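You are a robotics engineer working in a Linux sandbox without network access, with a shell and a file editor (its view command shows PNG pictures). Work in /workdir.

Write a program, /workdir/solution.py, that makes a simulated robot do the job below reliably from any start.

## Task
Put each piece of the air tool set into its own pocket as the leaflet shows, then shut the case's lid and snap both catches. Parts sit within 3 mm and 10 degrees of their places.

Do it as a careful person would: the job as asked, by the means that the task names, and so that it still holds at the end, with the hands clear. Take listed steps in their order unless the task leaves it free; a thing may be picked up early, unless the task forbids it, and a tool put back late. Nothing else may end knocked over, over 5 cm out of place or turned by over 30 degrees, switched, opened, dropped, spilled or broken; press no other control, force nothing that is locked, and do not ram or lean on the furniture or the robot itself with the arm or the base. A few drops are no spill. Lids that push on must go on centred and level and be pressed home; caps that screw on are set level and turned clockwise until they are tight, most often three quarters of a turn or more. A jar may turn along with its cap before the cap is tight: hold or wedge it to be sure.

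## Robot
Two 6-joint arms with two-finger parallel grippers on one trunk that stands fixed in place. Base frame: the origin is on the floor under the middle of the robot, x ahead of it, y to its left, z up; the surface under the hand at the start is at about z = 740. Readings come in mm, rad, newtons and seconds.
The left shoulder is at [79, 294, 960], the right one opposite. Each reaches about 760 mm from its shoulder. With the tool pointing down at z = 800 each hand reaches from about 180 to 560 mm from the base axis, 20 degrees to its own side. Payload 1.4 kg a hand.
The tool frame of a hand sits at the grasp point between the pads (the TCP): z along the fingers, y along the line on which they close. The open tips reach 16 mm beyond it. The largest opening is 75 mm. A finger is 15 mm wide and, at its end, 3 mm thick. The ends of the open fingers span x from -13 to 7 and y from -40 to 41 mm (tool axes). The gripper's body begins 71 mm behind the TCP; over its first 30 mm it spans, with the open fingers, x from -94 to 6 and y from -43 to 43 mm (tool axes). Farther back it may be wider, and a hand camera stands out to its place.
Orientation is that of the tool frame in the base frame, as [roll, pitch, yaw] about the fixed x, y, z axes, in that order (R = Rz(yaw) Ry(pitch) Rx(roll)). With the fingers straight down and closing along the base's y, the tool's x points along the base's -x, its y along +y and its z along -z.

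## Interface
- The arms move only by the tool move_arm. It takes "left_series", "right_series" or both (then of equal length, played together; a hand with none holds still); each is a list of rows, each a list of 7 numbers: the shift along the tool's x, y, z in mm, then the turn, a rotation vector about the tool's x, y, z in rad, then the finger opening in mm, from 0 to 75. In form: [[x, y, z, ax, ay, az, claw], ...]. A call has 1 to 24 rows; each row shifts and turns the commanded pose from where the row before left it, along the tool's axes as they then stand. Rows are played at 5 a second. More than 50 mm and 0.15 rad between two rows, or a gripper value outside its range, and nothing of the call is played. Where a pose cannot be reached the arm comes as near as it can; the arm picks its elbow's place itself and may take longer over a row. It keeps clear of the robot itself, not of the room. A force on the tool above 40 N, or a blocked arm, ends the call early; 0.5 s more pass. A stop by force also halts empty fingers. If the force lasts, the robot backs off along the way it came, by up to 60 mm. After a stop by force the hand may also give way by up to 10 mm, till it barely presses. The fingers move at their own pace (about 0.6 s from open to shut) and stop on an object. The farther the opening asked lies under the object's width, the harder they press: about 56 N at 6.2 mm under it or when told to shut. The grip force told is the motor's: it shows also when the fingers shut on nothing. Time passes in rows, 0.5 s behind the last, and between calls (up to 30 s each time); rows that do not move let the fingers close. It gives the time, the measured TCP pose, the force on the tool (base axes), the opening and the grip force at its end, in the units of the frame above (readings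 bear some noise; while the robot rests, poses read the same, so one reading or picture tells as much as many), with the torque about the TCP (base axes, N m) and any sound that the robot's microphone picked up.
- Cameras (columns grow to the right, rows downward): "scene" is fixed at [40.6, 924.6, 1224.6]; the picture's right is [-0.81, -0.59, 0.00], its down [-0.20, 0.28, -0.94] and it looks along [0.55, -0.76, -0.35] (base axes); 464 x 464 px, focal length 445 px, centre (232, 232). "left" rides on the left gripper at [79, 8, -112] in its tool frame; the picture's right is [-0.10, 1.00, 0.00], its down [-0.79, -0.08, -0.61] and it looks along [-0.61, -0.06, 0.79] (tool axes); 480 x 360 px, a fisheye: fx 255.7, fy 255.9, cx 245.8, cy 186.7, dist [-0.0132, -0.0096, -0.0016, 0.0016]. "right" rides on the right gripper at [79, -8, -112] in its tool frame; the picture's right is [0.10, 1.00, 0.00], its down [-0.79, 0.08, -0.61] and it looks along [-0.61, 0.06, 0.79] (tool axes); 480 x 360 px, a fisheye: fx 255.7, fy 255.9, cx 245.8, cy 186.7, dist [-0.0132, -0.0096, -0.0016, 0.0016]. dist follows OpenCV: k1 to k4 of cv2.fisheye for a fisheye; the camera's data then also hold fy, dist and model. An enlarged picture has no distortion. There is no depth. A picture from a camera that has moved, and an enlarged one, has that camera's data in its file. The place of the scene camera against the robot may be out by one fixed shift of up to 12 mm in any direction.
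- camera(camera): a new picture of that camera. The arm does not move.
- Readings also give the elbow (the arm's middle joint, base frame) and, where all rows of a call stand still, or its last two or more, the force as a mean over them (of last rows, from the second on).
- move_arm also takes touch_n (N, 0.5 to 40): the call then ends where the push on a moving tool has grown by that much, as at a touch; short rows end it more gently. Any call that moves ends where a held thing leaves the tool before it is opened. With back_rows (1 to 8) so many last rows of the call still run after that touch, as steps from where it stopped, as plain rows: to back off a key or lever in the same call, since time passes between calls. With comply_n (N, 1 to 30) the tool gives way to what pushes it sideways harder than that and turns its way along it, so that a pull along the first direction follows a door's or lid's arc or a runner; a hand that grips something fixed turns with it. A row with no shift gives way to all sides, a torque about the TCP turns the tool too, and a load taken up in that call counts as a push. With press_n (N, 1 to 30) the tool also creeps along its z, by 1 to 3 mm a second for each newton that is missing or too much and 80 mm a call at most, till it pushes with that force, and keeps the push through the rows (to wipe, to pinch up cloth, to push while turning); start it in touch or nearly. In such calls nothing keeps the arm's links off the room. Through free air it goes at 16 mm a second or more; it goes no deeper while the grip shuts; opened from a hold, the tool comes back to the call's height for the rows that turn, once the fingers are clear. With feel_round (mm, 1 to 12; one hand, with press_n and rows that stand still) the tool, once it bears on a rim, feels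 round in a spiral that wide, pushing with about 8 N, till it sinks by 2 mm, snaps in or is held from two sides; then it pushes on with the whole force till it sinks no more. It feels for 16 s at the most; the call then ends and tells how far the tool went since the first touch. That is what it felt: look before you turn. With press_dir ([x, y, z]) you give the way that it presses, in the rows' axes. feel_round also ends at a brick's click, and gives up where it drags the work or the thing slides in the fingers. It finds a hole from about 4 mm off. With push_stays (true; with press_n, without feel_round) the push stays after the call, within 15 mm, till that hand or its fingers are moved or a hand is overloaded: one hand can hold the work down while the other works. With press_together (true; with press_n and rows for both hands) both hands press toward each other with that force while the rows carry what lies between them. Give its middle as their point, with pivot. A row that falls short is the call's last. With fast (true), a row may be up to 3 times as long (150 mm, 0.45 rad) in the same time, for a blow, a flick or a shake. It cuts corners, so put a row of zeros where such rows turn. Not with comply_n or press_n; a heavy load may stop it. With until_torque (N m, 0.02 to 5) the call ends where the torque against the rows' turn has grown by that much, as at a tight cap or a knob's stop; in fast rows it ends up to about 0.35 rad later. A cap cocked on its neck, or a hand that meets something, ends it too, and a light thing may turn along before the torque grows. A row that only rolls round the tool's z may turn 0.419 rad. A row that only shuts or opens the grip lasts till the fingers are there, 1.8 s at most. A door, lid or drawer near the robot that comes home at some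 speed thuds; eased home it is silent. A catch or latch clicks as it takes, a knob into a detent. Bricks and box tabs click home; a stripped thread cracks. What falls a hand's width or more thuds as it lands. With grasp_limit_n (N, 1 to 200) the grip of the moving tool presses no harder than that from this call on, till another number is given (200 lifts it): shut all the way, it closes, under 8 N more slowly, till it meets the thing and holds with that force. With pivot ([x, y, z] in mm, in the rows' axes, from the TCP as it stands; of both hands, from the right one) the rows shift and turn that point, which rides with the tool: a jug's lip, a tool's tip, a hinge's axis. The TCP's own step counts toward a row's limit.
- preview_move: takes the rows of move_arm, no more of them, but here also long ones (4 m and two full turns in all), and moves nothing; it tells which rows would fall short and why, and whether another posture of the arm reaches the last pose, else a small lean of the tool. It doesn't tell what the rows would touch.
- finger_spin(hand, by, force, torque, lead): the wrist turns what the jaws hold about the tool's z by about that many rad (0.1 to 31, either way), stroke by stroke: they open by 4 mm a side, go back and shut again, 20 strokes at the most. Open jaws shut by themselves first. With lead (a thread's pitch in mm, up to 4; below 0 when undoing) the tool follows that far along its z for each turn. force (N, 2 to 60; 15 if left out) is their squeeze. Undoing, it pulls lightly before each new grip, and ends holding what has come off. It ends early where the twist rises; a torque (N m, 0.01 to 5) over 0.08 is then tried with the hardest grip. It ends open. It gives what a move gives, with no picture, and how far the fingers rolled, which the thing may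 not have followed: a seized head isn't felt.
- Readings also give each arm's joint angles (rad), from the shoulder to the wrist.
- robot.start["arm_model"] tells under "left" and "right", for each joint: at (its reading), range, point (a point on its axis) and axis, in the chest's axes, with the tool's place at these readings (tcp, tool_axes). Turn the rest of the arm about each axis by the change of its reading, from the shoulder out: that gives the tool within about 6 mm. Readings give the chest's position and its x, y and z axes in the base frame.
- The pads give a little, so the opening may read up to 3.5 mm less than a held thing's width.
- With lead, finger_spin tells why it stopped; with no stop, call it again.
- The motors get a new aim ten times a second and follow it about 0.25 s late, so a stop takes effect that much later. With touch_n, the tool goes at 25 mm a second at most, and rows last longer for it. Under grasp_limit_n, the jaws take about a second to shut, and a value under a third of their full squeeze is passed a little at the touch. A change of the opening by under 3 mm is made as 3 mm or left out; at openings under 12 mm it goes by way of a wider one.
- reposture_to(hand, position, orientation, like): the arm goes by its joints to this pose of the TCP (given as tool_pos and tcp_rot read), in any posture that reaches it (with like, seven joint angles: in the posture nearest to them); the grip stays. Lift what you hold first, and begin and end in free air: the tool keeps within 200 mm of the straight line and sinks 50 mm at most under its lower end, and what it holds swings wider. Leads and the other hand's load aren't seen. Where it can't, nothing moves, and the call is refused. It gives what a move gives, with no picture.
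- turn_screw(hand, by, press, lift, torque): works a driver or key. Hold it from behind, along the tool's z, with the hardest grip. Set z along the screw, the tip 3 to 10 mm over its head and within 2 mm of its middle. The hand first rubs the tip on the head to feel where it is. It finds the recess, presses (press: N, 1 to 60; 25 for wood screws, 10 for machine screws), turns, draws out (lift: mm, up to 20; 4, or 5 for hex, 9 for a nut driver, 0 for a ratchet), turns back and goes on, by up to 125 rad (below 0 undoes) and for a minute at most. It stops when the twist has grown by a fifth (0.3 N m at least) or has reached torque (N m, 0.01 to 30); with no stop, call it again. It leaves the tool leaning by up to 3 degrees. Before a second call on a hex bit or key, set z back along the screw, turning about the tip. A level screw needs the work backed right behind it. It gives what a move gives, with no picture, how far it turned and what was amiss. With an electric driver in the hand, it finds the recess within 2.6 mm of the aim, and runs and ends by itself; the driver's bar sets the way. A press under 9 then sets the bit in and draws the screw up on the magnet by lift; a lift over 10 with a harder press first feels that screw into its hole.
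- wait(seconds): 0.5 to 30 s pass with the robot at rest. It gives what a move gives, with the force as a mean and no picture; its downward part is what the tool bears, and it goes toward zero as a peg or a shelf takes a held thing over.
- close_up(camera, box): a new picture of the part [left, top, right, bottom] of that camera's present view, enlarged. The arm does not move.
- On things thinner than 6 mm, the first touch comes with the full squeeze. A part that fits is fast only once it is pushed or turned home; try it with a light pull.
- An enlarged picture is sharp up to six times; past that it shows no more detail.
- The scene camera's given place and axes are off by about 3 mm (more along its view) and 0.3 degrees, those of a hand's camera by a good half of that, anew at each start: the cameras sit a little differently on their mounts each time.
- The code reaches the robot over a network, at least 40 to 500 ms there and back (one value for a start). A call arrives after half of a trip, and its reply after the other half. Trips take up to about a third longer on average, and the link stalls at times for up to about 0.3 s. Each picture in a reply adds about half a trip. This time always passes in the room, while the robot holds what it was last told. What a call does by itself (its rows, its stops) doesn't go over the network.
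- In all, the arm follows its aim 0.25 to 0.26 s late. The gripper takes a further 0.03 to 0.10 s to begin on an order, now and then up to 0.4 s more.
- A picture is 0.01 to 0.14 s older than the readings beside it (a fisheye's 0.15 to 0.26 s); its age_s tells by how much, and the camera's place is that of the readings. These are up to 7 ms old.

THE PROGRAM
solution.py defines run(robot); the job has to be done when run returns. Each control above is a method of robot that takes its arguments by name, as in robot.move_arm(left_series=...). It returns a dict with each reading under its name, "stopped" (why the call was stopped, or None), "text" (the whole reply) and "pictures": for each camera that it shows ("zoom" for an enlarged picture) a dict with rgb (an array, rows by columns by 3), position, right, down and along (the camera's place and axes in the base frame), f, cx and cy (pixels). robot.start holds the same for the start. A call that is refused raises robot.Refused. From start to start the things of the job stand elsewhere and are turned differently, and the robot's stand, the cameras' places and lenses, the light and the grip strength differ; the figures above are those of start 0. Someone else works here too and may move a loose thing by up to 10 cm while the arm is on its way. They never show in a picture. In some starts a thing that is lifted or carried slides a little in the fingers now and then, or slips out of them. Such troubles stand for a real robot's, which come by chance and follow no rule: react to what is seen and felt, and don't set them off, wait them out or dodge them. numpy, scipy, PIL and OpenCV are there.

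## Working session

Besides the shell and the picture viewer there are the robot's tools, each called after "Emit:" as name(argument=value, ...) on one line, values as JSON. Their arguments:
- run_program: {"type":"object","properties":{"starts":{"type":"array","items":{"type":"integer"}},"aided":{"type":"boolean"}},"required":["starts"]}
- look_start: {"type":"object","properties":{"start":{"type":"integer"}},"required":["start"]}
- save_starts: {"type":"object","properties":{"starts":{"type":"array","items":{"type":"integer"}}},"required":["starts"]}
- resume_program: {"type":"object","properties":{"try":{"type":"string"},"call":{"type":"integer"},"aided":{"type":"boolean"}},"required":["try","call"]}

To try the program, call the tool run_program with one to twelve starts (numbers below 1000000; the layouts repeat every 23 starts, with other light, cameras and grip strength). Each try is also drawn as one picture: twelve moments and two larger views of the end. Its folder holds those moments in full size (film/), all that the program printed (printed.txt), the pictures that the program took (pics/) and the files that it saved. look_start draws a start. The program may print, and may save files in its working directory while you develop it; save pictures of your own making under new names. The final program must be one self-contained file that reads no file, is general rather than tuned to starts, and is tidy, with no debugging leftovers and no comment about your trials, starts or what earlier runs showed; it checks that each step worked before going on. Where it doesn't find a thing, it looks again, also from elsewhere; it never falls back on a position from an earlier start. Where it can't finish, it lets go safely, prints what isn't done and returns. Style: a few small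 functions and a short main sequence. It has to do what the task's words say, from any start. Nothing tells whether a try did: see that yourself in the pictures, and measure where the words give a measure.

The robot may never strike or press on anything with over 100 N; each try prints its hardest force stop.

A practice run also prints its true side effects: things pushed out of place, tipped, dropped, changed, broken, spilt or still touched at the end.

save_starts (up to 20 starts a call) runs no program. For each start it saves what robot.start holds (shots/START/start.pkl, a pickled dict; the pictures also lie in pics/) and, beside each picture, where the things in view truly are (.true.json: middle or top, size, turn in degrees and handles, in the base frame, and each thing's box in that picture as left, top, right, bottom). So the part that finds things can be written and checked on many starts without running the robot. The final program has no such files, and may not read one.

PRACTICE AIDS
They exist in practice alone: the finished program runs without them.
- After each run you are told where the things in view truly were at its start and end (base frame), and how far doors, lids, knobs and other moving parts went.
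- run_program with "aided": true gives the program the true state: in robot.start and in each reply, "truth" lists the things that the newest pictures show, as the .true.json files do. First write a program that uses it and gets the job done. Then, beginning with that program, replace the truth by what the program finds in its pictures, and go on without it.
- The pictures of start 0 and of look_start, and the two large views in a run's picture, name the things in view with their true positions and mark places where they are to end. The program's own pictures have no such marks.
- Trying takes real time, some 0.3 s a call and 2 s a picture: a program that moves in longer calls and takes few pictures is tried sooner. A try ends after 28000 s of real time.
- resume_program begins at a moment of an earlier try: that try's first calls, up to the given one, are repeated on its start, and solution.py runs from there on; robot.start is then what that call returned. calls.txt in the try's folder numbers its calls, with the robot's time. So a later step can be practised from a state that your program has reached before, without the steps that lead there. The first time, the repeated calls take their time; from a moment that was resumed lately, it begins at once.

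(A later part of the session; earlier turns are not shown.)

View /workdir/runs/064_start1003/film.png

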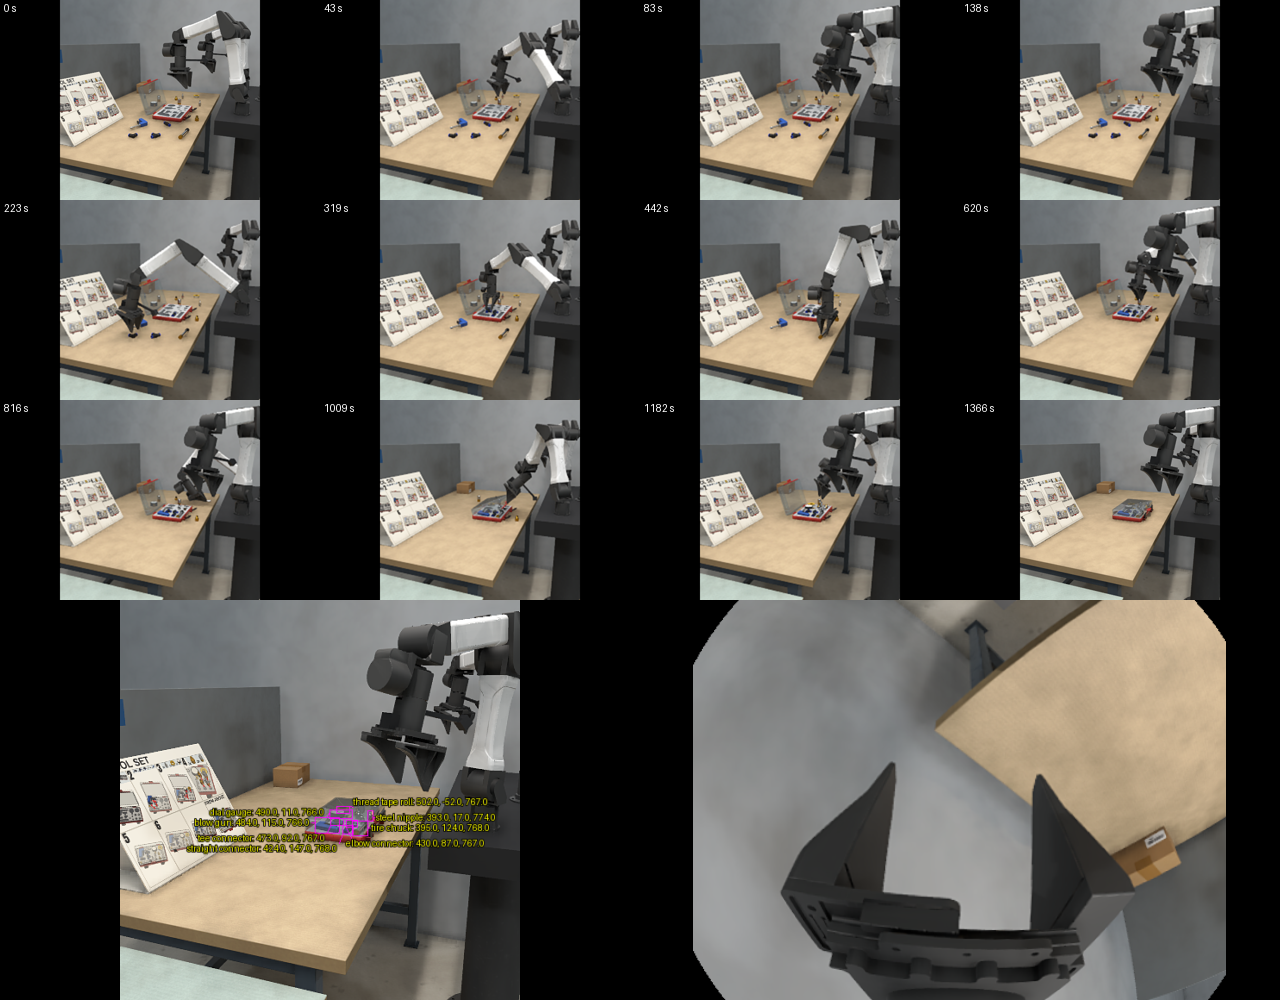

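Emit:
run_program(starts=[1013,1014,1015,1016,1017,1018,1019,1020,1021,1022,1023], aided=false)

```text
start 1013: the program ran to its end; ended at 1316 s after 565 calls; force stops 0; side effects: none; picture: runs/065_start1013/film.png
truly, at the start (base frame, mm): blow gun middle [652.0, 335.0, 751.0], turned 128.0 degrees; dial gauge middle [663.0, -10.0, 752.0], turned -78.0 degrees; thread tape roll middle [521.0, -217.0, 749.0], turned -163.0 degrees; tire chuck middle [369.0, 268.0, 749.0], turned -107.0 degrees; quick coupler middle [625.0, -122.0, 762.0], turned 101.0 degrees; hex reducer middle [561.0, -404.0, 755.0], turned -12.0 degrees; quick coupler middle [622.0, -395.0, 762.0], turned -26.0 degrees; hex reducer middle [346.0, -238.0, 755.0], turned 37.0 degrees; steel nipple middle [605.0, -195.0, 760.0], turned -5.0 degrees; steel nipple middle [354.0, 47.0, 760.0], turned 75.0 degrees; steel nipple middle [373.0, -100.0, 760.0], turned -105.0 degrees; tee connector middle [652.0, 494.0, 748.0], turned -143.0 degrees; elbow connector middle [446.0, 402.0, 748.0], turned -1.0 degrees; straight connector middle [492.0, 334.0, 748.0], turned -88.0 degrees; left case catch middle [396.0, 135.0, 757.0], turned to 60.0 degrees (shut 0.0, open 60.0); air tool case middle [502.0, 50.0, 752.0], turned -90.0 degrees
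truly, at the end (base frame, mm): blow gun middle [526.0, 118.0, 766.0], turned -89.0 degrees; dial gauge middle [533.0, 16.0, 766.0], turned -90.0 degrees; thread tape roll middle [544.0, -47.0, 767.0], turned -138.0 degrees; tire chuck middle [437.0, 127.0, 768.0], turned -89.0 degrees; quick coupler middle [486.0, -59.0, 770.0], turned 102.0 degrees; hex reducer middle [487.0, -18.0, 772.0], turned 31.0 degrees; quick coupler middle [439.0, -59.0, 770.0], turned 16.0 degrees; hex reducer middle [439.0, -19.0, 772.0], turned 91.0 degrees; steel nipple middle [453.0, 51.0, 774.0], turned 31.0 degrees; steel nipple middle [435.0, 20.0, 774.0], turned 32.0 degrees; steel nipple middle [473.0, 20.0, 774.0], turned -89.0 degrees; tee connector middle [515.0, 95.0, 767.0], turned -89.0 degrees; elbow connector middle [471.0, 90.0, 767.0], turned -89.0 degrees; straight connector middle [466.0, 153.0, 768.0], turned -89.0 degrees
truly, parts that move: left case catch turns from 0 (shut) to 60 (open) degrees: 60 at the start, -0 to 60 on the way, -0 at the end; right case catch turns from 0 (shut) to 60 (open) degrees: 60 at the start, -0 to 60 on the way, -0 at the end; clear case lid turns from 0 (shut) to 108 (open) degrees: 108 at the start, -0 to 108 on the way, -0 at the end
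The case is packed, shut and snapped.

start 1014: the program ran to its end; ended at 1105 s after 452 calls; force stops 0; side effects: none; picture: runs/065_start1014/film.png
truly, at the start (base frame, mm): blow gun middle [603.0, 461.0, 751.0], turned 141.0 degrees; dial gauge middle [568.0, -377.0, 752.0], turned 159.0 degrees; thread tape roll middle [324.0, -355.0, 749.0], turned -89.0 degrees; tire chuck middle [466.0, 396.0, 749.0], turned -103.0 degrees; quick coupler middle [380.0, -245.0, 762.0], turned 111.0 degrees; hex reducer middle [484.0, -181.0, 755.0], turned 173.0 degrees; quick coupler middle [299.0, -193.0, 762.0], turned 98.0 degrees; hex reducer middle [633.0, -204.0, 755.0], turned 2.0 degrees; steel nipple middle [711.0, 31.0, 760.0], turned 146.0 degrees; steel nipple middle [394.0, -154.0, 760.0], turned -4.0 degrees; steel nipple middle [327.0, -139.0, 760.0], turned 19.0 degrees; tee connector middle [297.0, 154.0, 748.0], turned -61.0 degrees; elbow connector middle [485.0, 242.0, 748.0], turned 23.0 degrees; straight connector middle [374.0, 312.0, 748.0], turned -39.0 degrees; left case catch middle [346.0, 135.0, 757.0], turned to 60.0 degrees (shut 0.0, open 60.0); air tool case middle [452.0, 50.0, 752.0], turned -90.0 degrees
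truly, at the end (base frame, mm): blow gun middle [483.0, 114.0, 766.0], turned -90.0 degrees; dial gauge middle [489.0, 12.0, 766.0], turned -91.0 degrees; thread tape roll middle [500.0, -51.0, 767.0], turned -69.0 degrees; tire chuck middle [392.0, 122.0, 768.0], turned -90.0 degrees; quick coupler middle [442.0, -63.0, 770.0], turned 132.0 degrees; hex reducer middle [396.0, -24.0, 772.0], turned -150.0 degrees; quick coupler middle [397.0, -63.0, 770.0], turned 79.0 degrees; hex reducer middle [442.0, -23.0, 772.0], turned 31.0 degrees; steel nipple middle [410.0, 48.0, 774.0], turned 31.0 degrees; steel nipple middle [429.0, 16.0, 774.0], turned 31.0 degrees; steel nipple middle [391.0, 15.0, 774.0], turned 30.0 degrees; tee connector middle [472.0, 91.0, 767.0], turned -89.0 degrees; elbow connector middle [427.0, 87.0, 767.0], turned -89.0 degrees; straight connector middle [422.0, 148.0, 768.0], turned -90.0 degrees
truly, parts that move: left case catch turns from 0 (shut) to 60 (open) degrees: 60 at the start, -0 to 60 on the way, -0 at the end; right case catch turns from 0 (shut) to 60 (open) degrees: 60 at the start, 0 to 60 on the way, 0 at the end; clear case lid turns from 0 (shut) to 108 (open) degrees: 108 at the start, -0 to 108 on the way, -0 at the end
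The case is packed, shut and snapped.

start 1015: the program ran to its end; ended at 1053 s after 453 calls; force stops 0; side effects: none; picture: runs/065_start1015/film.png
truly, at the start (base frame, mm): blow gun middle [587.0, 433.0, 751.0], turned 73.0 degrees; dial gauge middle [532.0, -502.0, 752.0], turned 69.0 degrees; thread tape roll middle [599.0, -269.0, 749.0], turned -98.0 degrees; tire chuck middle [404.0, 255.0, 749.0], turned -105.0 degrees; quick coupler middle [561.0, -339.0, 762.0], turned 75.0 degrees; hex reducer middle [295.0, -235.0, 755.0], turned 32.0 degrees; quick coupler middle [598.0, -196.0, 762.0], turned -28.0 degrees; hex reducer middle [515.0, -302.0, 755.0], turned 20.0 degrees; steel nipple middle [614.0, -84.0, 760.0], turned 102.0 degrees; steel nipple middle [307.0, -481.0, 760.0], turned -85.0 degrees; steel nipple middle [433.0, -281.0, 760.0], turned -90.0 degrees; tee connector middle [464.0, 368.0, 748.0], turned -61.0 degrees; elbow connector middle [343.0, 274.0, 748.0], turned -101.0 degrees; straight connector middle [314.0, 140.0, 748.0], turned -168.0 degrees; left case catch middle [346.0, 85.0, 757.0], turned to 60.0 degrees (shut 0.0, open 60.0); air tool case middle [452.0, 0.0, 752.0], turned -90.0 degrees
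truly, at the end (base frame, mm): blow gun middle [484.0, 63.0, 766.0], turned -91.0 degrees; dial gauge middle [489.0, -38.0, 766.0], turned -89.0 degrees; thread tape roll middle [499.0, -103.0, 767.0], turned -99.0 degrees; tire chuck middle [391.0, 73.0, 768.0], turned -90.0 degrees; quick coupler middle [394.0, -111.0, 770.0], turned 116.0 degrees; hex reducer middle [442.0, -73.0, 772.0], turned 29.0 degrees; quick coupler middle [440.0, -112.0, 770.0], turned -71.0 degrees; hex reducer middle [394.0, -72.0, 772.0], turned 89.0 degrees; steel nipple middle [410.0, -2.0, 774.0], turned 90.0 degrees; steel nipple middle [391.0, -33.0, 774.0], turned -30.0 degrees; steel nipple middle [429.0, -33.0, 774.0], turned -30.0 degrees; tee connector middle [473.0, 40.0, 767.0], turned -90.0 degrees; elbow connector middle [430.0, 35.0, 767.0], turned -90.0 degrees; straight connector middle [425.0, 97.0, 767.0], turned 90.0 degrees
truly, parts that move: left case catch turns from 0 (shut) to 60 (open) degrees: 60 at the start, -0 to 60 on the way, -0 at the end; right case catch turns from 0 (shut) to 60 (open) degrees: 60 at the start, 0.1 to 60 on the way, 0.1 at the end; clear case lid turns from 0 (shut) to 108 (open) degrees: 108 at the start, -0 to 108 on the way, -0 at the end
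The case is packed, shut and snapped.

start 1016: the program ran to its end; ended at 1015 s after 488 calls; force stops 0; side effects: none; picture: runs/065_start1016/film.png
truly, at the start (base frame, mm): blow gun middle [560.0, 228.0, 751.0], turned 49.0 degrees; dial gauge middle [601.0, -367.0, 752.0], turned 155.0 degrees; thread tape roll middle [470.0, -383.0, 749.0], turned 88.0 degrees; tire chuck middle [456.0, 168.0, 749.0], turned -94.0 degrees; quick coupler middle [482.0, -496.0, 762.0], turned 143.0 degrees; hex reducer middle [535.0, -239.0, 755.0], turned -163.0 degrees; quick coupler middle [509.0, -326.0, 762.0], turned 123.0 degrees; hex reducer middle [431.0, -521.0, 755.0], turned 118.0 degrees; steel nipple middle [767.0, -345.0, 760.0], turned 16.0 degrees; steel nipple middle [337.0, -252.0, 760.0], turned -84.0 degrees; steel nipple middle [663.0, -253.0, 760.0], turned 88.0 degrees; tee connector middle [352.0, 88.0, 748.0], turned -48.0 degrees; elbow connector middle [481.0, 391.0, 748.0], turned -119.0 degrees; straight connector middle [369.0, 204.0, 748.0], turned -79.0 degrees; left case catch middle [396.0, 35.0, 757.0], turned to 60.0 degrees (shut 0.0, open 60.0); air tool case middle [501.0, -50.0, 752.0], turned -90.0 degrees
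truly, at the end (base frame, mm): blow gun middle [534.0, 14.0, 766.0], turned -90.0 degrees; dial gauge middle [540.0, -87.0, 766.0], turned -90.0 degrees; thread tape roll middle [551.0, -153.0, 767.0], turned 107.0 degrees; tire chuck middle [443.0, 25.0, 770.0], turned -90.0 degrees; quick coupler middle [445.0, -162.0, 770.0], turned 164.0 degrees; hex reducer middle [445.0, -122.0, 772.0], turned -150.0 degrees; quick coupler middle [492.0, -161.0, 770.0], turned 123.0 degrees; hex reducer middle [492.0, -122.0, 772.0], turned 150.0 degrees; steel nipple middle [460.0, -52.0, 774.0], turned 147.0 degrees; steel nipple middle [480.0, -82.0, 774.0], turned -90.0 degrees; steel nipple middle [442.0, -83.0, 774.0], turned 90.0 degrees; tee connector middle [524.0, -10.0, 767.0], turned -90.0 degrees; elbow connector middle [479.0, -14.0, 767.0], turned -90.0 degrees; straight connector middle [475.0, 47.0, 768.0], turned -90.0 degrees
truly, parts that move: left case catch turns from 0 (shut) to 60 (open) degrees: 60 at the start, -0 to 60 on the way, -0 at the end; right case catch turns from 0 (shut) to 60 (open) degrees: 60 at the start, 0.1 to 60 on the way, 0.1 at the end; clear case lid turns from 0 (shut) to 108 (open) degrees: 108 at the start, -0 to 108 on the way, -0 at the end
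The case is packed, shut and snapped.

start 1017: the program ran to its end; ended at 962 s after 472 calls; force stops 0; side effects: none; picture: runs/065_start1017/film.png
truly, at the start (base frame, mm): blow gun middle [647.0, 233.0, 751.0], turned 99.0 degrees; dial gauge middle [627.0, -111.0, 752.0], turned -26.0 degrees; thread tape roll middle [410.0, -495.0, 749.0], turned 144.0 degrees; tire chuck middle [499.0, 287.0, 749.0], turned -119.0 degrees; quick coupler middle [602.0, -297.0, 762.0], turned -11.0 degrees; hex reducer middle [356.0, -283.0, 755.0], turned 112.0 degrees; quick coupler middle [367.0, -187.0, 762.0], turned 10.0 degrees; hex reducer middle [319.0, -231.0, 755.0], turned 144.0 degrees; steel nipple middle [461.0, -334.0, 760.0], turned 72.0 degrees; steel nipple middle [490.0, -192.0, 760.0], turned 116.0 degrees; steel nipple middle [438.0, -378.0, 760.0], turned 150.0 degrees; tee connector middle [412.0, 381.0, 748.0], turned -97.0 degrees; elbow connector middle [406.0, 306.0, 748.0], turned 134.0 degrees; straight connector middle [361.0, 374.0, 748.0], turned 82.0 degrees; left case catch middle [346.0, 85.0, 757.0], turned to 60.0 degrees (shut 0.0, open 60.0); air tool case middle [452.0, 0.0, 752.0], turned -90.0 degrees
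truly, at the end (base frame, mm): blow gun middle [484.0, 63.0, 766.0], turned -90.0 degrees; dial gauge middle [488.0, -39.0, 766.0], turned -91.0 degrees; thread tape roll middle [499.0, -101.0, 767.0], turned 164.0 degrees; tire chuck middle [391.0, 74.0, 768.0], turned -91.0 degrees; quick coupler middle [440.0, -113.0, 770.0], turned 8.0 degrees; hex reducer middle [441.0, -73.0, 772.0], turned 150.0 degrees; quick coupler middle [394.0, -111.0, 770.0], turned -11.0 degrees; hex reducer middle [394.0, -71.0, 772.0], turned 150.0 degrees; steel nipple middle [391.0, -32.0, 774.0], turned 151.0 degrees; steel nipple middle [428.0, -34.0, 774.0], turned 150.0 degrees; steel nipple middle [409.0, -1.0, 774.0], turned -151.0 degrees; tee connector middle [472.0, 41.0, 767.0], turned -90.0 degrees; elbow connector middle [428.0, 36.0, 767.0], turned -91.0 degrees; straight connector middle [426.0, 99.0, 768.0], turned 89.0 degrees
truly, parts that move: left case catch turns from 0 (shut) to 60 (open) degrees: 60 at the start, -0 to 60 on the way, -0 at the end; right case catch turns from 0 (shut) to 60 (open) degrees: 60 at the start, -0 to 60 on the way, -0 at the end; clear case lid turns from 0 (shut) to 108 (open) degrees: 108 at the start, -0 to 108 on the way, -0 at the end
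The case is packed, shut and snapped.

start 1018: the program ran to its end; ended at 950 s after 448 calls; force stops 0; side effects: none; picture: runs/065_start1018/film.png
truly, at the start (base frame, mm): blow gun middle [536.0, 332.0, 751.0], turned -91.0 degrees; dial gauge middle [515.0, -217.0, 752.0], turned 17.0 degrees; thread tape roll middle [312.0, -278.0, 749.0], turned 111.0 degrees; tire chuck middle [305.0, 332.0, 749.0], turned -122.0 degrees; quick coupler middle [393.0, -267.0, 762.0], turned -136.0 degrees; hex reducer middle [612.0, -108.0, 755.0], turned -156.0 degrees; quick coupler middle [513.0, -296.0, 762.0], turned -78.0 degrees; hex reducer middle [574.0, -395.0, 755.0], turned -133.0 degrees; steel nipple middle [247.0, 104.0, 760.0], turned -113.0 degrees; steel nipple middle [451.0, -215.0, 760.0], turned 69.0 degrees; steel nipple middle [515.0, -120.0, 760.0], turned -40.0 degrees; tee connector middle [462.0, 446.0, 748.0], turned -54.0 degrees; elbow connector middle [490.0, 530.0, 748.0], turned -7.0 degrees; straight connector middle [433.0, 304.0, 748.0], turned 123.0 degrees; left case catch middle [296.0, 135.0, 757.0], turned to 60.0 degrees (shut 0.0, open 60.0); air tool case middle [402.0, 50.0, 752.0], turned -90.0 degrees
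truly, at the end (base frame, mm): blow gun middle [434.0, 113.0, 766.0], turned -90.0 degrees; dial gauge middle [440.0, 12.0, 766.0], turned -90.0 degrees; thread tape roll middle [451.0, -53.0, 767.0], turned -149.0 degrees; tire chuck middle [342.0, 123.0, 768.0], turned -90.0 degrees; quick coupler middle [346.0, -63.0, 770.0], turned -135.0 degrees; hex reducer middle [345.0, -22.0, 772.0], turned -150.0 degrees; quick coupler middle [393.0, -63.0, 770.0], turned -38.0 degrees; hex reducer middle [393.0, -23.0, 772.0], turned -150.0 degrees; steel nipple middle [380.0, 18.0, 774.0], turned -89.0 degrees; steel nipple middle [342.0, 16.0, 774.0], turned 90.0 degrees; steel nipple middle [362.0, 48.0, 774.0], turned -30.0 degrees; tee connector middle [423.0, 91.0, 767.0], turned -90.0 degrees; elbow connector middle [378.0, 87.0, 767.0], turned -90.0 degrees; straight connector middle [374.0, 148.0, 768.0], turned 90.0 degrees
truly, parts that move: left case catch turns from 0 (shut) to 60 (open) degrees: 60 at the start, 0.1 to 60 on the way, 0.1 at the end; right case catch turns from 0 (shut) to 60 (open) degrees: 60 at the start, -0 to 60 on the way, -0 at the end; clear case lid turns from 0 (shut) to 108 (open) degrees: 108 at the start, -0 to 108 on the way, -0 at the end
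Setback: the fingers missed the hex reducer.
The case is packed, shut and snapped.

start 1019: the program ran to its end; ended at 898 s after 397 calls; force stops 0; side effects: none; picture: runs/065_start1019/film.png
truly, at the start (base frame, mm): blow gun middle [596.0, 259.0, 751.0], turned -42.0 degrees; dial gauge middle [557.0, -164.0, 752.0], turned 158.0 degrees; thread tape roll middle [492.0, -371.0, 749.0], turned -64.0 degrees; tire chuck middle [308.0, 339.0, 749.0], turned -135.0 degrees; quick coupler middle [353.0, -208.0, 762.0], turned 158.0 degrees; hex reducer middle [360.0, -255.0, 755.0], turned -130.0 degrees; quick coupler middle [275.0, -323.0, 762.0], turned -131.0 degrees; hex reducer middle [247.0, -77.0, 755.0], turned 150.0 degrees; steel nipple middle [457.0, -152.0, 760.0], turned -91.0 degrees; steel nipple middle [263.0, 51.0, 760.0], turned 21.0 degrees; steel nipple middle [414.0, -355.0, 760.0], turned -145.0 degrees; tee connector middle [467.0, 344.0, 748.0], turned 5.0 degrees; elbow connector middle [397.0, 231.0, 748.0], turned 105.0 degrees; straight connector middle [270.0, 466.0, 748.0], turned 91.0 degrees; left case catch middle [296.0, 135.0, 757.0], turned to 60.0 degrees (shut 0.0, open 60.0); air tool case middle [402.0, 50.0, 752.0], turned -90.0 degrees
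truly, at the end (base frame, mm): blow gun middle [434.0, 114.0, 766.0], turned -90.0 degrees; dial gauge middle [440.0, 12.0, 766.0], turned -89.0 degrees; thread tape roll middle [451.0, -53.0, 767.0], turned -64.0 degrees; tire chuck middle [341.0, 123.0, 768.0], turned -90.0 degrees; quick coupler middle [345.0, -62.0, 770.0], turned -163.0 degrees; hex reducer middle [393.0, -23.0, 772.0], turned -90.0 degrees; quick coupler middle [392.0, -62.0, 770.0], turned -53.0 degrees; hex reducer middle [347.0, -21.0, 772.0], turned 90.0 degrees; steel nipple middle [360.0, 48.0, 774.0], turned -90.0 degrees; steel nipple middle [380.0, 18.0, 774.0], turned 30.0 degrees; steel nipple middle [341.0, 16.0, 774.0], turned -150.0 degrees; tee connector middle [422.0, 92.0, 767.0], turned -90.0 degrees; elbow connector middle [380.0, 86.0, 767.0], turned -90.0 degrees; straight connector middle [375.0, 148.0, 768.0], turned 90.0 degrees
truly, parts that move: left case catch turns from 0 (shut) to 60 (open) degrees: 60 at the start, 0.1 to 60 on the way, 0.1 at the end; right case catch turns from 0 (shut) to 60 (open) degrees: 60 at the start, -0 to 60 on the way, -0 at the end; clear case lid turns from 0 (shut) to 108 (open) degrees: 108 at the start, -0 to 108 on the way, -0 at the end
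The case is packed, shut and snapped.

start 1020: the program ran to its end; ended at 2161 s after 782 calls; force stops 0; side effects: none; picture: runs/065_start1020/film.png
truly, at the start (base frame, mm): blow gun middle [553.0, 285.0, 751.0], turned -152.0 degrees; dial gauge middle [602.0, -365.0, 752.0], turned 98.0 degrees; thread tape roll middle [408.0, -191.0, 749.0], turned -119.0 degrees; tire chuck middle [417.0, 337.0, 749.0], turned -137.0 degrees; quick coupler middle [320.0, -94.0, 762.0], turned 155.0 degrees; hex reducer middle [294.0, 104.0, 755.0], turned -74.0 degrees; quick coupler middle [379.0, -305.0, 762.0], turned 131.0 degrees; hex reducer middle [324.0, -266.0, 755.0], turned 36.0 degrees; steel nipple middle [677.0, -172.0, 760.0], turned 29.0 degrees; steel nipple middle [309.0, -378.0, 760.0], turned -53.0 degrees; steel nipple middle [525.0, -333.0, 760.0], turned 92.0 degrees; tee connector middle [415.0, 540.0, 748.0], turned 18.0 degrees; elbow connector middle [322.0, 234.0, 748.0], turned 53.0 degrees; straight connector middle [334.0, 446.0, 748.0], turned 26.0 degrees; left case catch middle [346.0, 135.0, 757.0], turned to 60.0 degrees (shut 0.0, open 60.0); right case catch middle [346.0, -35.0, 757.0], turned to 60.0 degrees (shut 0.0, open 60.0)
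truly, at the end (base frame, mm): blow gun middle [484.0, 114.0, 766.0], turned -90.0 degrees; dial gauge middle [489.0, 11.0, 766.0], turned -91.0 degrees; thread tape roll middle [502.0, -52.0, 767.0], turned -138.0 degrees; tire chuck middle [392.0, 124.0, 768.0], turned -90.0 degrees; quick coupler middle [396.0, -62.0, 770.0], turned 115.0 degrees; hex reducer middle [442.0, -23.0, 772.0], turned -91.0 degrees; quick coupler middle [442.0, -63.0, 770.0], turned 171.0 degrees; hex reducer middle [395.0, -22.0, 772.0], turned 90.0 degrees; steel nipple middle [391.0, 17.0, 774.0], turned 89.0 degrees; steel nipple middle [410.0, 49.0, 774.0], turned 31.0 degrees; steel nipple middle [430.0, 16.0, 774.0], turned 150.0 degrees; tee connector middle [474.0, 91.0, 767.0], turned -90.0 degrees; elbow connector middle [429.0, 86.0, 767.0], turned -90.0 degrees; straight connector middle [425.0, 149.0, 768.0], turned -90.0 degrees
truly, parts that move: left case catch turns from 0 (shut) to 60 (open) degrees: 60 at the start, -0 to 60 on the way, -0 at the end; right case catch turns from 0 (shut) to 60 (open) degrees: 60 at the start, -0 to 60 on the way, -0 at the end; clear case lid turns from 0 (shut) to 108 (open) degrees: 108 at the start, -0 to 108 on the way, -0 at the end
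The case is packed, shut and snapped.

start 1021: the program ran to its end; ended at 1202 s after 496 calls; force stops 0; side effects: none; picture: runs/065_start1021/film.png
truly, at the start (base frame, mm): blow gun middle [590.0, 301.0, 751.0], turned 148.0 degrees; dial gauge middle [710.0, -276.0, 752.0], turned -50.0 degrees; thread tape roll middle [546.0, -421.0, 749.0], turned 157.0 degrees; tire chuck middle [484.0, 282.0, 749.0], turned -83.0 degrees; quick coupler middle [466.0, -351.0, 762.0], turned -56.0 degrees; hex reducer middle [574.0, -505.0, 755.0], turned -134.0 degrees; quick coupler middle [451.0, -440.0, 762.0], turned -116.0 degrees; hex reducer middle [732.0, -97.0, 755.0], turned 15.0 degrees; steel nipple middle [363.0, -273.0, 760.0], turned -122.0 degrees; steel nipple middle [486.0, -227.0, 760.0], turned -73.0 degrees; steel nipple middle [414.0, -228.0, 760.0], turned -90.0 degrees; tee connector middle [417.0, 210.0, 748.0], turned 82.0 degrees; elbow connector middle [405.0, 404.0, 748.0], turned -158.0 degrees; straight connector middle [361.0, 100.0, 748.0], turned 122.0 degrees; left case catch middle [396.0, 85.0, 757.0], turned to 60.0 degrees (shut 0.0, open 60.0); air tool case middle [502.0, 0.0, 752.0], turned -90.0 degrees
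truly, at the end (base frame, mm): blow gun middle [535.0, 62.0, 766.0], turned -90.0 degrees; dial gauge middle [539.0, -39.0, 766.0], turned -90.0 degrees; thread tape roll middle [551.0, -101.0, 767.0], turned 177.0 degrees; tire chuck middle [441.0, 72.0, 768.0], turned -90.0 degrees; quick coupler middle [492.0, -112.0, 770.0], turned -16.0 degrees; hex reducer middle [492.0, -71.0, 772.0], turned -91.0 degrees; quick coupler middle [446.0, -112.0, 770.0], turned -96.0 degrees; hex reducer middle [446.0, -73.0, 772.0], turned 30.0 degrees; steel nipple middle [479.0, -34.0, 774.0], turned -29.0 degrees; steel nipple middle [441.0, -33.0, 774.0], turned -90.0 degrees; steel nipple middle [461.0, -2.0, 774.0], turned -90.0 degrees; tee connector middle [523.0, 40.0, 767.0], turned -90.0 degrees; elbow connector middle [479.0, 35.0, 767.0], turned -90.0 degrees; straight connector middle [475.0, 99.0, 768.0], turned 90.0 degrees
truly, parts that move: left case catch turns from 0 (shut) to 60 (open) degrees: 60 at the start, 0.1 to 60 on the way, 0.1 at the end; right case catch turns from 0 (shut) to 60 (open) degrees: 60 at the start, -0 to 60 on the way, -0 at the end; clear case lid turns from 0 (shut) to 108 (open) degrees: 108 at the start, -0 to 108 on the way, -0 at the end
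The case is packed, shut and snapped.

start 1022: the program ran to its end; ended at 875 s after 418 calls; force stops 0; side effects: none; picture: runs/065_start1022/film.png
truly, at the start (base frame, mm): blow gun middle [638.0, 146.0, 751.0], turned 136.0 degrees; dial gauge middle [387.0, -420.0, 752.0], turned 45.0 degrees; thread tape roll middle [347.0, -320.0, 749.0], turned -121.0 degrees; tire chuck middle [365.0, 178.0, 749.0], turned -103.0 degrees; quick coupler middle [520.0, -273.0, 762.0], turned -38.0 degrees; hex reducer middle [706.0, -418.0, 755.0], turned -157.0 degrees; quick coupler middle [306.0, -413.0, 762.0], turned 49.0 degrees; hex reducer middle [569.0, -308.0, 755.0], turned 40.0 degrees; steel nipple middle [531.0, -545.0, 760.0], turned -160.0 degrees; steel nipple middle [288.0, 20.0, 760.0], turned -165.0 degrees; steel nipple middle [528.0, -385.0, 760.0], turned -33.0 degrees; tee connector middle [355.0, 308.0, 748.0], turned -14.0 degrees; elbow connector middle [403.0, 445.0, 748.0], turned -150.0 degrees; straight connector middle [524.0, 256.0, 748.0], turned 29.0 degrees; left case catch middle [346.0, 35.0, 757.0], turned to 60.0 degrees (shut 0.0, open 60.0); air tool case middle [451.0, -50.0, 752.0], turned -90.0 degrees
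truly, at the end (base frame, mm): blow gun middle [485.0, 13.0, 766.0], turned -90.0 degrees; dial gauge middle [490.0, -87.0, 766.0], turned -90.0 degrees; thread tape roll middle [502.0, -151.0, 767.0], turned -20.0 degrees; tire chuck middle [391.0, 23.0, 768.0], turned -90.0 degrees; quick coupler middle [395.0, -163.0, 770.0], turned -17.0 degrees; hex reducer middle [443.0, -123.0, 772.0], turned -150.0 degrees; quick coupler middle [443.0, -163.0, 770.0], turned 89.0 degrees; hex reducer middle [395.0, -122.0, 772.0], turned 30.0 degrees; steel nipple middle [412.0, -53.0, 774.0], turned -90.0 degrees; steel nipple middle [392.0, -84.0, 774.0], turned -150.0 degrees; steel nipple middle [430.0, -84.0, 774.0], turned 31.0 degrees; tee connector middle [474.0, -9.0, 767.0], turned -90.0 degrees; elbow connector middle [428.0, -12.0, 767.0], turned -90.0 degrees; straight connector middle [423.0, 48.0, 768.0], turned -90.0 degrees
truly, parts that move: left case catch turns from 0 (shut) to 60 (open) degrees: 60 at the start, 0.1 to 60 on the way, 0.1 at the end; right case catch turns from 0 (shut) to 60 (open) degrees: 60 at the start, -0 to 60 on the way, -0 at the end; clear case lid turns from 0 (shut) to 108 (open) degrees: 108 at the start, -0 to 108 on the way, -0 at the end
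The case is packed, shut and snapped.

start 1023: the program ran to its end; ended at 1086 s after 510 calls; force stops 0; side effects: none; picture: runs/065_start1023/film.png
truly, at the start (base frame, mm): blow gun middle [520.0, 327.0, 751.0], turned 168.0 degrees; dial gauge middle [377.0, -158.0, 752.0], turned 82.0 degrees; thread tape roll middle [632.0, 29.0, 749.0], turned -125.0 degrees; tire chuck middle [348.0, 350.0, 749.0], turned -64.0 degrees; quick coupler middle [315.0, -336.0, 762.0], turned 145.0 degrees; hex reducer middle [688.0, -173.0, 755.0], turned -167.0 degrees; quick coupler middle [296.0, -40.0, 762.0], turned -141.0 degrees; hex reducer middle [599.0, -143.0, 755.0], turned 75.0 degrees; steel nipple middle [508.0, -276.0, 760.0], turned -36.0 degrees; steel nipple middle [400.0, -102.0, 760.0], turned -83.0 degrees; steel nipple middle [301.0, 4.0, 760.0], turned -86.0 degrees; tee connector middle [578.0, 561.0, 748.0], turned 114.0 degrees; elbow connector middle [296.0, 170.0, 748.0], turned 25.0 degrees; straight connector middle [501.0, 489.0, 748.0], turned 93.0 degrees; left case catch middle [346.0, 185.0, 757.0], turned to 60.0 degrees (shut 0.0, open 60.0); air tool case middle [452.0, 100.0, 752.0], turned -90.0 degrees
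truly, at the end (base frame, mm): blow gun middle [485.0, 162.0, 766.0], turned -90.0 degrees; dial gauge middle [489.0, 61.0, 766.0], turned -93.0 degrees; thread tape roll middle [499.0, -3.0, 767.0], turned -147.0 degrees; tire chuck middle [394.0, 172.0, 768.0], turned -91.0 degrees; quick coupler middle [442.0, -12.0, 770.0], turned -156.0 degrees; hex reducer middle [395.0, 29.0, 772.0], turned -91.0 degrees; quick coupler middle [395.0, -11.0, 770.0], turned -122.0 degrees; hex reducer middle [441.0, 28.0, 772.0], turned 90.0 degrees; steel nipple middle [430.0, 67.0, 774.0], turned 30.0 degrees; steel nipple middle [391.0, 68.0, 774.0], turned -30.0 degrees; steel nipple middle [411.0, 98.0, 774.0], turned -151.0 degrees; tee connector middle [473.0, 142.0, 767.0], turned -90.0 degrees; elbow connector middle [430.0, 136.0, 767.0], turned -90.0 degrees; straight connector middle [426.0, 197.0, 768.0], turned 89.0 degrees; left case catch middle [360.0, 186.0, 764.0], turned to -0.0 degrees (shut 0.0, open 60.0)
truly, parts that move: left case catch turns from 0 (shut) to 60 (open) degrees: 60 at the start, -0 to 60 on the way, -0 at the end; right case catch turns from 0 (shut) to 60 (open) degrees: 60 at the start, -0 to 60 on the way, -0 at the end; clear case lid turns from 0 (shut) to 108 (open) degrees: 108 at the start, -0 to 108 on the way, -0 at the end
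The case is packed, shut and snapped.
```

```bash
cd /workdir; wc -l src/*.py; grep -n -i "seat" solution.py | head -60; ls runs/065_start1016/pics | wc -l; ls runs/065_start1016/film; ls tmp | head -100; ls dev
```

```text
    89 src/a_base.py
   279 src/b_models.py
   368 src/c_vision.py
   220 src/d_arm.py
   334 src/e_plan.py
   182 src/f_find.py
   147 src/g_grasp.py
   159 src/h_handle.py
   153 src/i_lid.py
   210 src/j_main.py
  2141 total
256:    """A sort of part. Its frame has the case's axes once it is seated, and the origin level with its underside.
258:    seats are its places in the case, depth below the foam's top. It looks the same every period degrees (0 if round).
262:    def __init__(self, name, seats, depth, period, grips, *pieces, falls=(), rolls=False):
264:        self.seats = [pose((*seat, -depth)) for seat in seats]
353:    seat: np.ndarray = None     # its pose in the case's frame, once it is packed
731:def shows_seated(view, part, case):
998:        return {kind: len(kind.seats) - taken.count(kind) for kind in KINDS}
1003:    def free_seats(self, kind):
1004:        taken = [part.seat for part in self.packed if part.kind is kind]
1005:        return [seat for seat in kind.seats if all(distance(seat, other) > 9 for other in taken)]
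1018:            part.pose = case @ part.seat
1023:        packed = [replace(part, pose=case @ part.seat) for part in self.packed]
1216:            view.screens += [(part.kind.shape, rough @ part.seat) for part in site.packed]
1373:    filled = [part for part in {*site.packed, *site.handled} if part.seat is not None]
1374:    view = View(view.picture, view.camera, view.screens + [(part.kind.shape, site.case @ part.seat) for part in filled])
1407:    for seat in site.free_seats(kind):
1408:        part = Part(kind, site.case @ seat, seat)
1409:        if norm(part.middle - spot) < 30 and np.mean([shows_seated(view, part, site.case) for view in views]) > 0.63:
1462:    if shows_seated(look_among(site, arm, part.middle, part.kind.radius + 50), part, site.case) > 0.6:
1471:            for part in [part for part in site.packed if part.seat[1, 3] * arm.sign > 0]:
1558:    seat = raised(site.case @ site.free_seats(kind)[0], max(kind.depth + 0.8 - tips, 0))
1560:    return [(grazing, seat @ turned(Z, yaw)) for yaw in np.arange(0, 360, kind.period or 20) if tips > 3.8]
1776:    part.seat = raised(place, -place[2, 3] - kind.depth)
1777:    part.pose = site.case @ part.seat
2071:    for _ in range(6 + 4 * len(kind.seats)):
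390
00_0s.png
01_43s.png
02_71s.png
03_125s.png
04_175s.png
05_246s.png
06_308s.png
07_433s.png
08_542s.png
09_746s.png
10_881s.png
11_1015s.png
R.pkl
a.png
b.png
c1.py
c2.py
c3.py
c4.py
c5.py
c6.py
c7.py
c8.py
c9.py
cal0.pkl
case1.py
case2.py
case3.py
d1.py
d10.py
d11.py
d12.py
d13.py
d2.py
d3.py
d4.py
d5.py
d6.py
d7.py
d8.py
d9.py
dr.py
e1.py
e10.py
e2.py
e3.py
e4.py
e5.py
e6.py
e7.py
e8.py
e9.py
ed1.py
ed2.py
ed3.py
ed4.py
errs.pkl
f1.py
f1.txt
f2.py
f2.txt
f2_a.pkl
f2_b.pkl
f2_c.pkl
fits.pkl
fr.pkl
g1.py
g2.py
g3.py
g4.py
g5.py
gun.pkl
h1.py
h2.py
h3.py
h4.py
h5.py
h6.py
hand_chuck.pkl
hand_coupler.pkl
hand_nipple.pkl
hand_reducer.pkl
hand_straight.pkl
i1.py
kin.pkl
kin1.py
kin2.py
kin3.py
l1.py
lags.py
lay.py
lay2.py
m.py
m1.py
m2.py
m3.py
mc1.txt
mc2.txt
mont.py
mv.py
mv2.py
o1
o1.txt
o2
o2.txt
ortho.npy
p1.py
p2.py
p3.py
plot.py
polys0.pkl
prof
__pycache__
calib.py
casefit.py
data.py
det.py
ed.py
fake.py
hook.py
lib.py
main.py
mc.py
offline.py
rep.py
shapefit.py
t_a.py
t_ang.py
t_catch.py
t_data.py
t_draw.py
t_drop.py
t_feel.py
t_firm.py
t_fric.py
t_full.py
t_gun.py
t_keys.py
t_lid.py
t_osc.py
t_probe.py
t_rep.py
t_res.py
t_settle.py
t_slip.py
t_str.py
t_tab.py
```

View /workdir/runs/065_start1016/film.png

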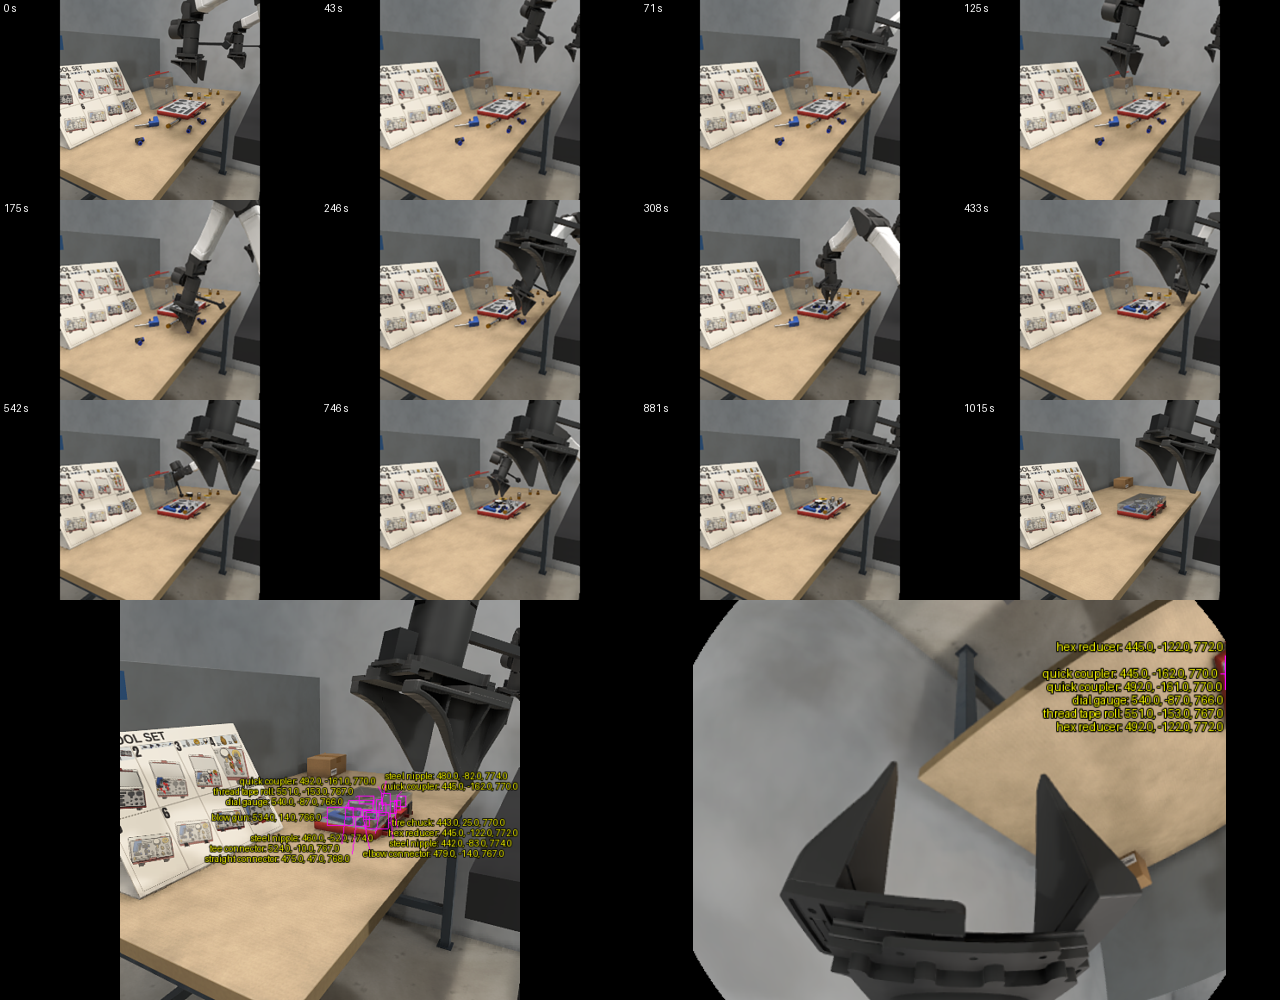

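```bash
cd /workdir; sed -n 225,368p solution.py
```

```text
    *(circle(12.75, (x, -71.85), 6) for x in (-11.7, -58.5)),
    *(circle(12.65, (x, -111.9)) for x in (-11.7, -58.5)))]

TRAY = Shape((BLACK, block((-88, 98), (-144, 144), (-FOAM_HEIGHT, 1))),
             *((BLACK, apply(catch, block((-33, 6), (-21, 21), (-9, 24)))) for catch in CATCHES))
LID = Shape((GREY, block((-177, 0), (-142, 142), (0, 36))))
TAB_AND_RIM = Shape((GREY, block((-193.4, -175.1), (-25, 25), (12.6, 16.9))),
                    (GREY, block((-179.9, -174.6), (-50, 50), (0.1, 4.3))))


def foam_edges():
    """Points, tangents and normals along the foam's edges; the normals point into the foam."""
    rows = []
    for index, outline in enumerate(FOAM_OUTLINES):
        inward = np.sign(cv2.contourArea(outline.astype(np.float32), True)) * (-1 if index else 1)
        for a, b in zip(outline, np.roll(outline, -1, 0)):
            n, (tx, ty) = int(norm(b - a) / 2) + 1, unit(b - a)
            rows += [[(*(a + (b - a) * (i + 0.5) / n), 0), (tx, ty, 0), (-ty * inward, tx * inward, 0)]
                     for i in range(n)]
    return tuple(np.array(rows).transpose(1, 0, 2))


FOAM_EDGES = foam_edges()


def lid_frame(angle):
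    """The lid in the case's frame; shut, it has the case's axes, with the origin on the hinge."""
    return HINGE @ turned(Y, angle)


class Kind:
    """A sort of part. Its frame has the case's axes once it is seated, and the origin level with its underside.

    seats are its places in the case, depth below the foam's top. It looks the same every period degrees (0 if round).
    falls are the turns after which it can rest and looks different; rolls tells that it is round about its y axis.
    """

    def __init__(self, name, seats, depth, period, grips, *pieces, falls=(), rolls=False):
        self.name, self.period, self.grips, self.depth, self.rolls = name, period, grips, depth, rolls
        self.seats = [pose((*seat, -depth)) for seat in seats]
        self.shape = Shape(*pieces)
        self.radius = self.shape.radius
        self.yaw_step = min(20, 750 / self.radius)
        self.skin = np.vstack([skin(solid, 9)[::3] for solid in self.shape.solids])
        blocks = self.shape.solids if self.radius > 50 else [self.shape.points]
        self.boxes = [(solid.min(0), solid.max(0)) for solid in blocks]
        self.stances = [pose(), *falls]
        sizes = np.array([np.prod(np.sort(np.ptp(solid, axis=0))[1:]) for solid in self.shape.solids])
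        self.areas = np.array([sizes[self.shape.colours == colour].sum() for colour in (BLACK, BLUE, BRASS)])

    def resting(self, turn):
        """The pose of the turned part with its middle above the origin and its underside level with it."""
        T = turn @ pose(-self.shape.middle)
        return raised(T, -apply(T, self.shape.points)[:, 2].min())


def flats(spot, angles, width, cost=0, spare=13):
    """Grips across parallel sides, each as (frame, width, opening, cost).

    The frame lies between the fingertips with x along the closing line. Skewed ones serve where no other does.
    """
    return [(pose(spot) @ turned(Z, angle + skew), width, width + spare, cost + abs(skew) * 0.5)
            for angle in angles for skew in (0, -11, 11, -22, 22)[:5 if width < 25 else 3]]


def all_round(height, width, cost=0):
    return [(pose(Z * height) @ turned(Z, angle), width, width + 13, cost) for angle in range(0, 180, 10)]


def connector(*yaws):
    pieces = [(BLACK, rounded(block((-4.4, 4.4), (-4.4, 4.4), (3.85, 12.65)), 3.5))]
    for yaw in yaws:
        pieces += [(BLACK, rod(8.2, 5.5, 20.8, 8.25, yaw)), (BLUE, rod(7.95, 20.8, 24, 8.25, yaw)),
                   (HOLE, rod(3.75, 24, 24.05, 8.25, yaw))]
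    return pieces


ON_SIDE, UPSIDE_DOWN = turned(X, 90), turned(X, 180)

# In the leaflet's order.
KINDS = [
    Kind('straight connector', [(-29.65, 98.2)], 5.2, 180,
         flats((0, 0, 6.5), [0], 16.4) + flats((0, 0, 7), [90], 48)
         + flats((0, 13, 5), [0], 16.4, 3) + flats((0, -13, 5), [0], 16.4, 3), *connector(90, -90), rolls=True),
    Kind('elbow connector', [(-17.75, 44.2)], 5.2, 360,
         flats((-8, 0, 7), [0], 32) + flats((0, -8, 7), [90], 32)
         + flats((0, -19, 5), [0], 16.4, 3) + flats((-19, 0, 5), [90], 16.4, 3), *connector(-90, 180)),
    Kind('tee connector', [(26, 41.25)], 5.2, 360,
         flats((-8, 0, 7), [0], 32) + flats((0, 0, 7), [90], 48) + flats((-19, 0, 5), [90], 16.4, 3)
         + flats((0, -19, 5), [0], 16.4, 3) + flats((0, 19, 5), [0], 16.4, 3), *connector(90, -90, 180)),
    Kind('tire chuck', [(-61.55, 72.7)], 6, 360,
         flats((0, 0, 5.7), [0], 12) + flats((0, 18, 5.7), [0], 12, 3) + flats((0, -18, 5.7), [0], 12, 3),
         (BRASS, rod(9.1, 39.8, 54.2, 9, 90)), (CHROME, rod(6, -36.8, 39.8, 9, 90)),
         (BLACK, rod(9.1, 36.8, 54.2, 9, -90)), rolls=True),
    Kind('blow gun', [(56.8, 64.2)], 9, 360,
         flats((-29, 41.6, 9), [76], 21.9, spare=9)
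         + flats((0, -21, 3.7), [0], 7.8, 1.5)[:1] + flats((0, -29, 3.7), [0], 7.8, 3)[:3],
         (BLUE, rounded(block((-7.5, 7.5), (3.4, 40.6), (3.4, 18.6)), 3.4)),
         (BLUE, rounded(prism([(-59.9, 41.3), (-59.9, 57), (0, 26.6), (0, 42.2)], 3.4, 18.6), 3.4)),
         (BLACK, prism([(-49.6, 17.1), (-48.6, 20.8), (-10.5, 5.5), (-10.5, 13.6)], 4.1, 17.9)),
         (GREY, rod(6.8, 0, 10, 11, -90)), (GREY, rod(3.9, 10, 50.7, 11, -90)),
         (GREY, np.vstack([rod(5.35, 50.7, 58.5, 11, -90), rod(3, 58.5, 62.4, 11, -90)])),
         falls=[turned(Y, 90), UPSIDE_DOWN]),
    Kind('steel nipple', [(-24.6, -32.8), (-62.5, -32.8), (-43.6, -1.8)], 10, 60,
         flats((0, 0, 11), [30, 90, 150], 16.4) + all_round(28, 10.7, 5) + all_round(31.3, 10.7, 13),
         (GREY, post(7.15, 0, 11.1)), (GREY, post(9.5, 11.1, 20.7, sides=6)), (GREY, post(6, 20.7, 26.6)),
         (GREY, post(4, 26.6, 41)), (GREY, np.vstack([post(5.35, 33.1, 34.5), post(4, 31.3, 36.3)])),
         (FACET, post(9.5, 20.7, 20.75, sides=6)), (BLACK, post(2.3, 41, 41.05)), falls=[ON_SIDE]),
    Kind('tape roll', [(45.8, -101.8)], 6, 0, all_round(9, 48) + all_round(12, 48, 4),
         (BRASS, post(24, 0, 1.3)), (GREY, post(22, 1.3, 16.7)), (BRASS, post(24, 16.7, 18)),
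         (HOLE, post(12.4, 18, 18.05)), falls=[ON_SIDE]),
    Kind('dial gauge', [(45.9, -37.8)], 9.5, 360, all_round(11, 50) + all_round(16, 50, 3),
         (BLACK, np.vstack([post(25, 1, 22.8), post(24.1, 0, 24)])), (GREY, post(21.85, 24, 24.05)),
         (BRASS, block((-36, -24.5), (-5.75, 5.75), (3.5, 15))), (BRASS, rod(4.9, 36, 46.3, 9.2, 180)),
         falls=[ON_SIDE @ turned(Z, 26), ON_SIDE @ turned(Z, 154), UPSIDE_DOWN]),
    Kind('hex reducer', [(-11.7, -71.85), (-58.5, -71.85)], 7, 60,
         flats((0, 0, 7), [30, 90, 150], 20.6) + all_round(20, 13.2, 2),
         (BRASS, np.vstack([post(11.95, 0.9, 15.6, sides=6), post(10.75, 0, 16.8, sides=6)])),
         (BRASS, post(6.6, 15.6, 30)), (BLACK, post(3.85, 30, 30.05)), falls=[ON_SIDE, UPSIDE_DOWN]),
    Kind('quick coupler', [(-11.7, -111.9), (-58.5, -111.9)], 15.5, 0, all_round(22, 25.4) + all_round(31, 25.4, 3),
         (BRASS, post(11.35, 0, 20)), (GREY, np.vstack([post(12.7, 20, 40), post(10.5, 43, 44)])),
         (HOLE, post(5.9, 44, 44.05)), falls=[ON_SIDE, UPSIDE_DOWN])]


@dataclass(eq=False)
class Part:
    kind: Kind
    pose: np.ndarray
    seat: np.ndarray = None     # its pose in the case's frame, once it is packed

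    @property
    def middle(self):
        return apply(self.pose, self.kind.shape.middle)

    @property
    def lean(self):
        """0 the right way up, 90 on its side and 180 upside down."""
        return 90 * round(tilt(self.pose) / 90)

    @property
    def stands(self):
        """Whether it is the right way up on the table."""
        return tilt(self.pose) < 3 and abs(self.pose[2, 3] - TABLE) < 2
```

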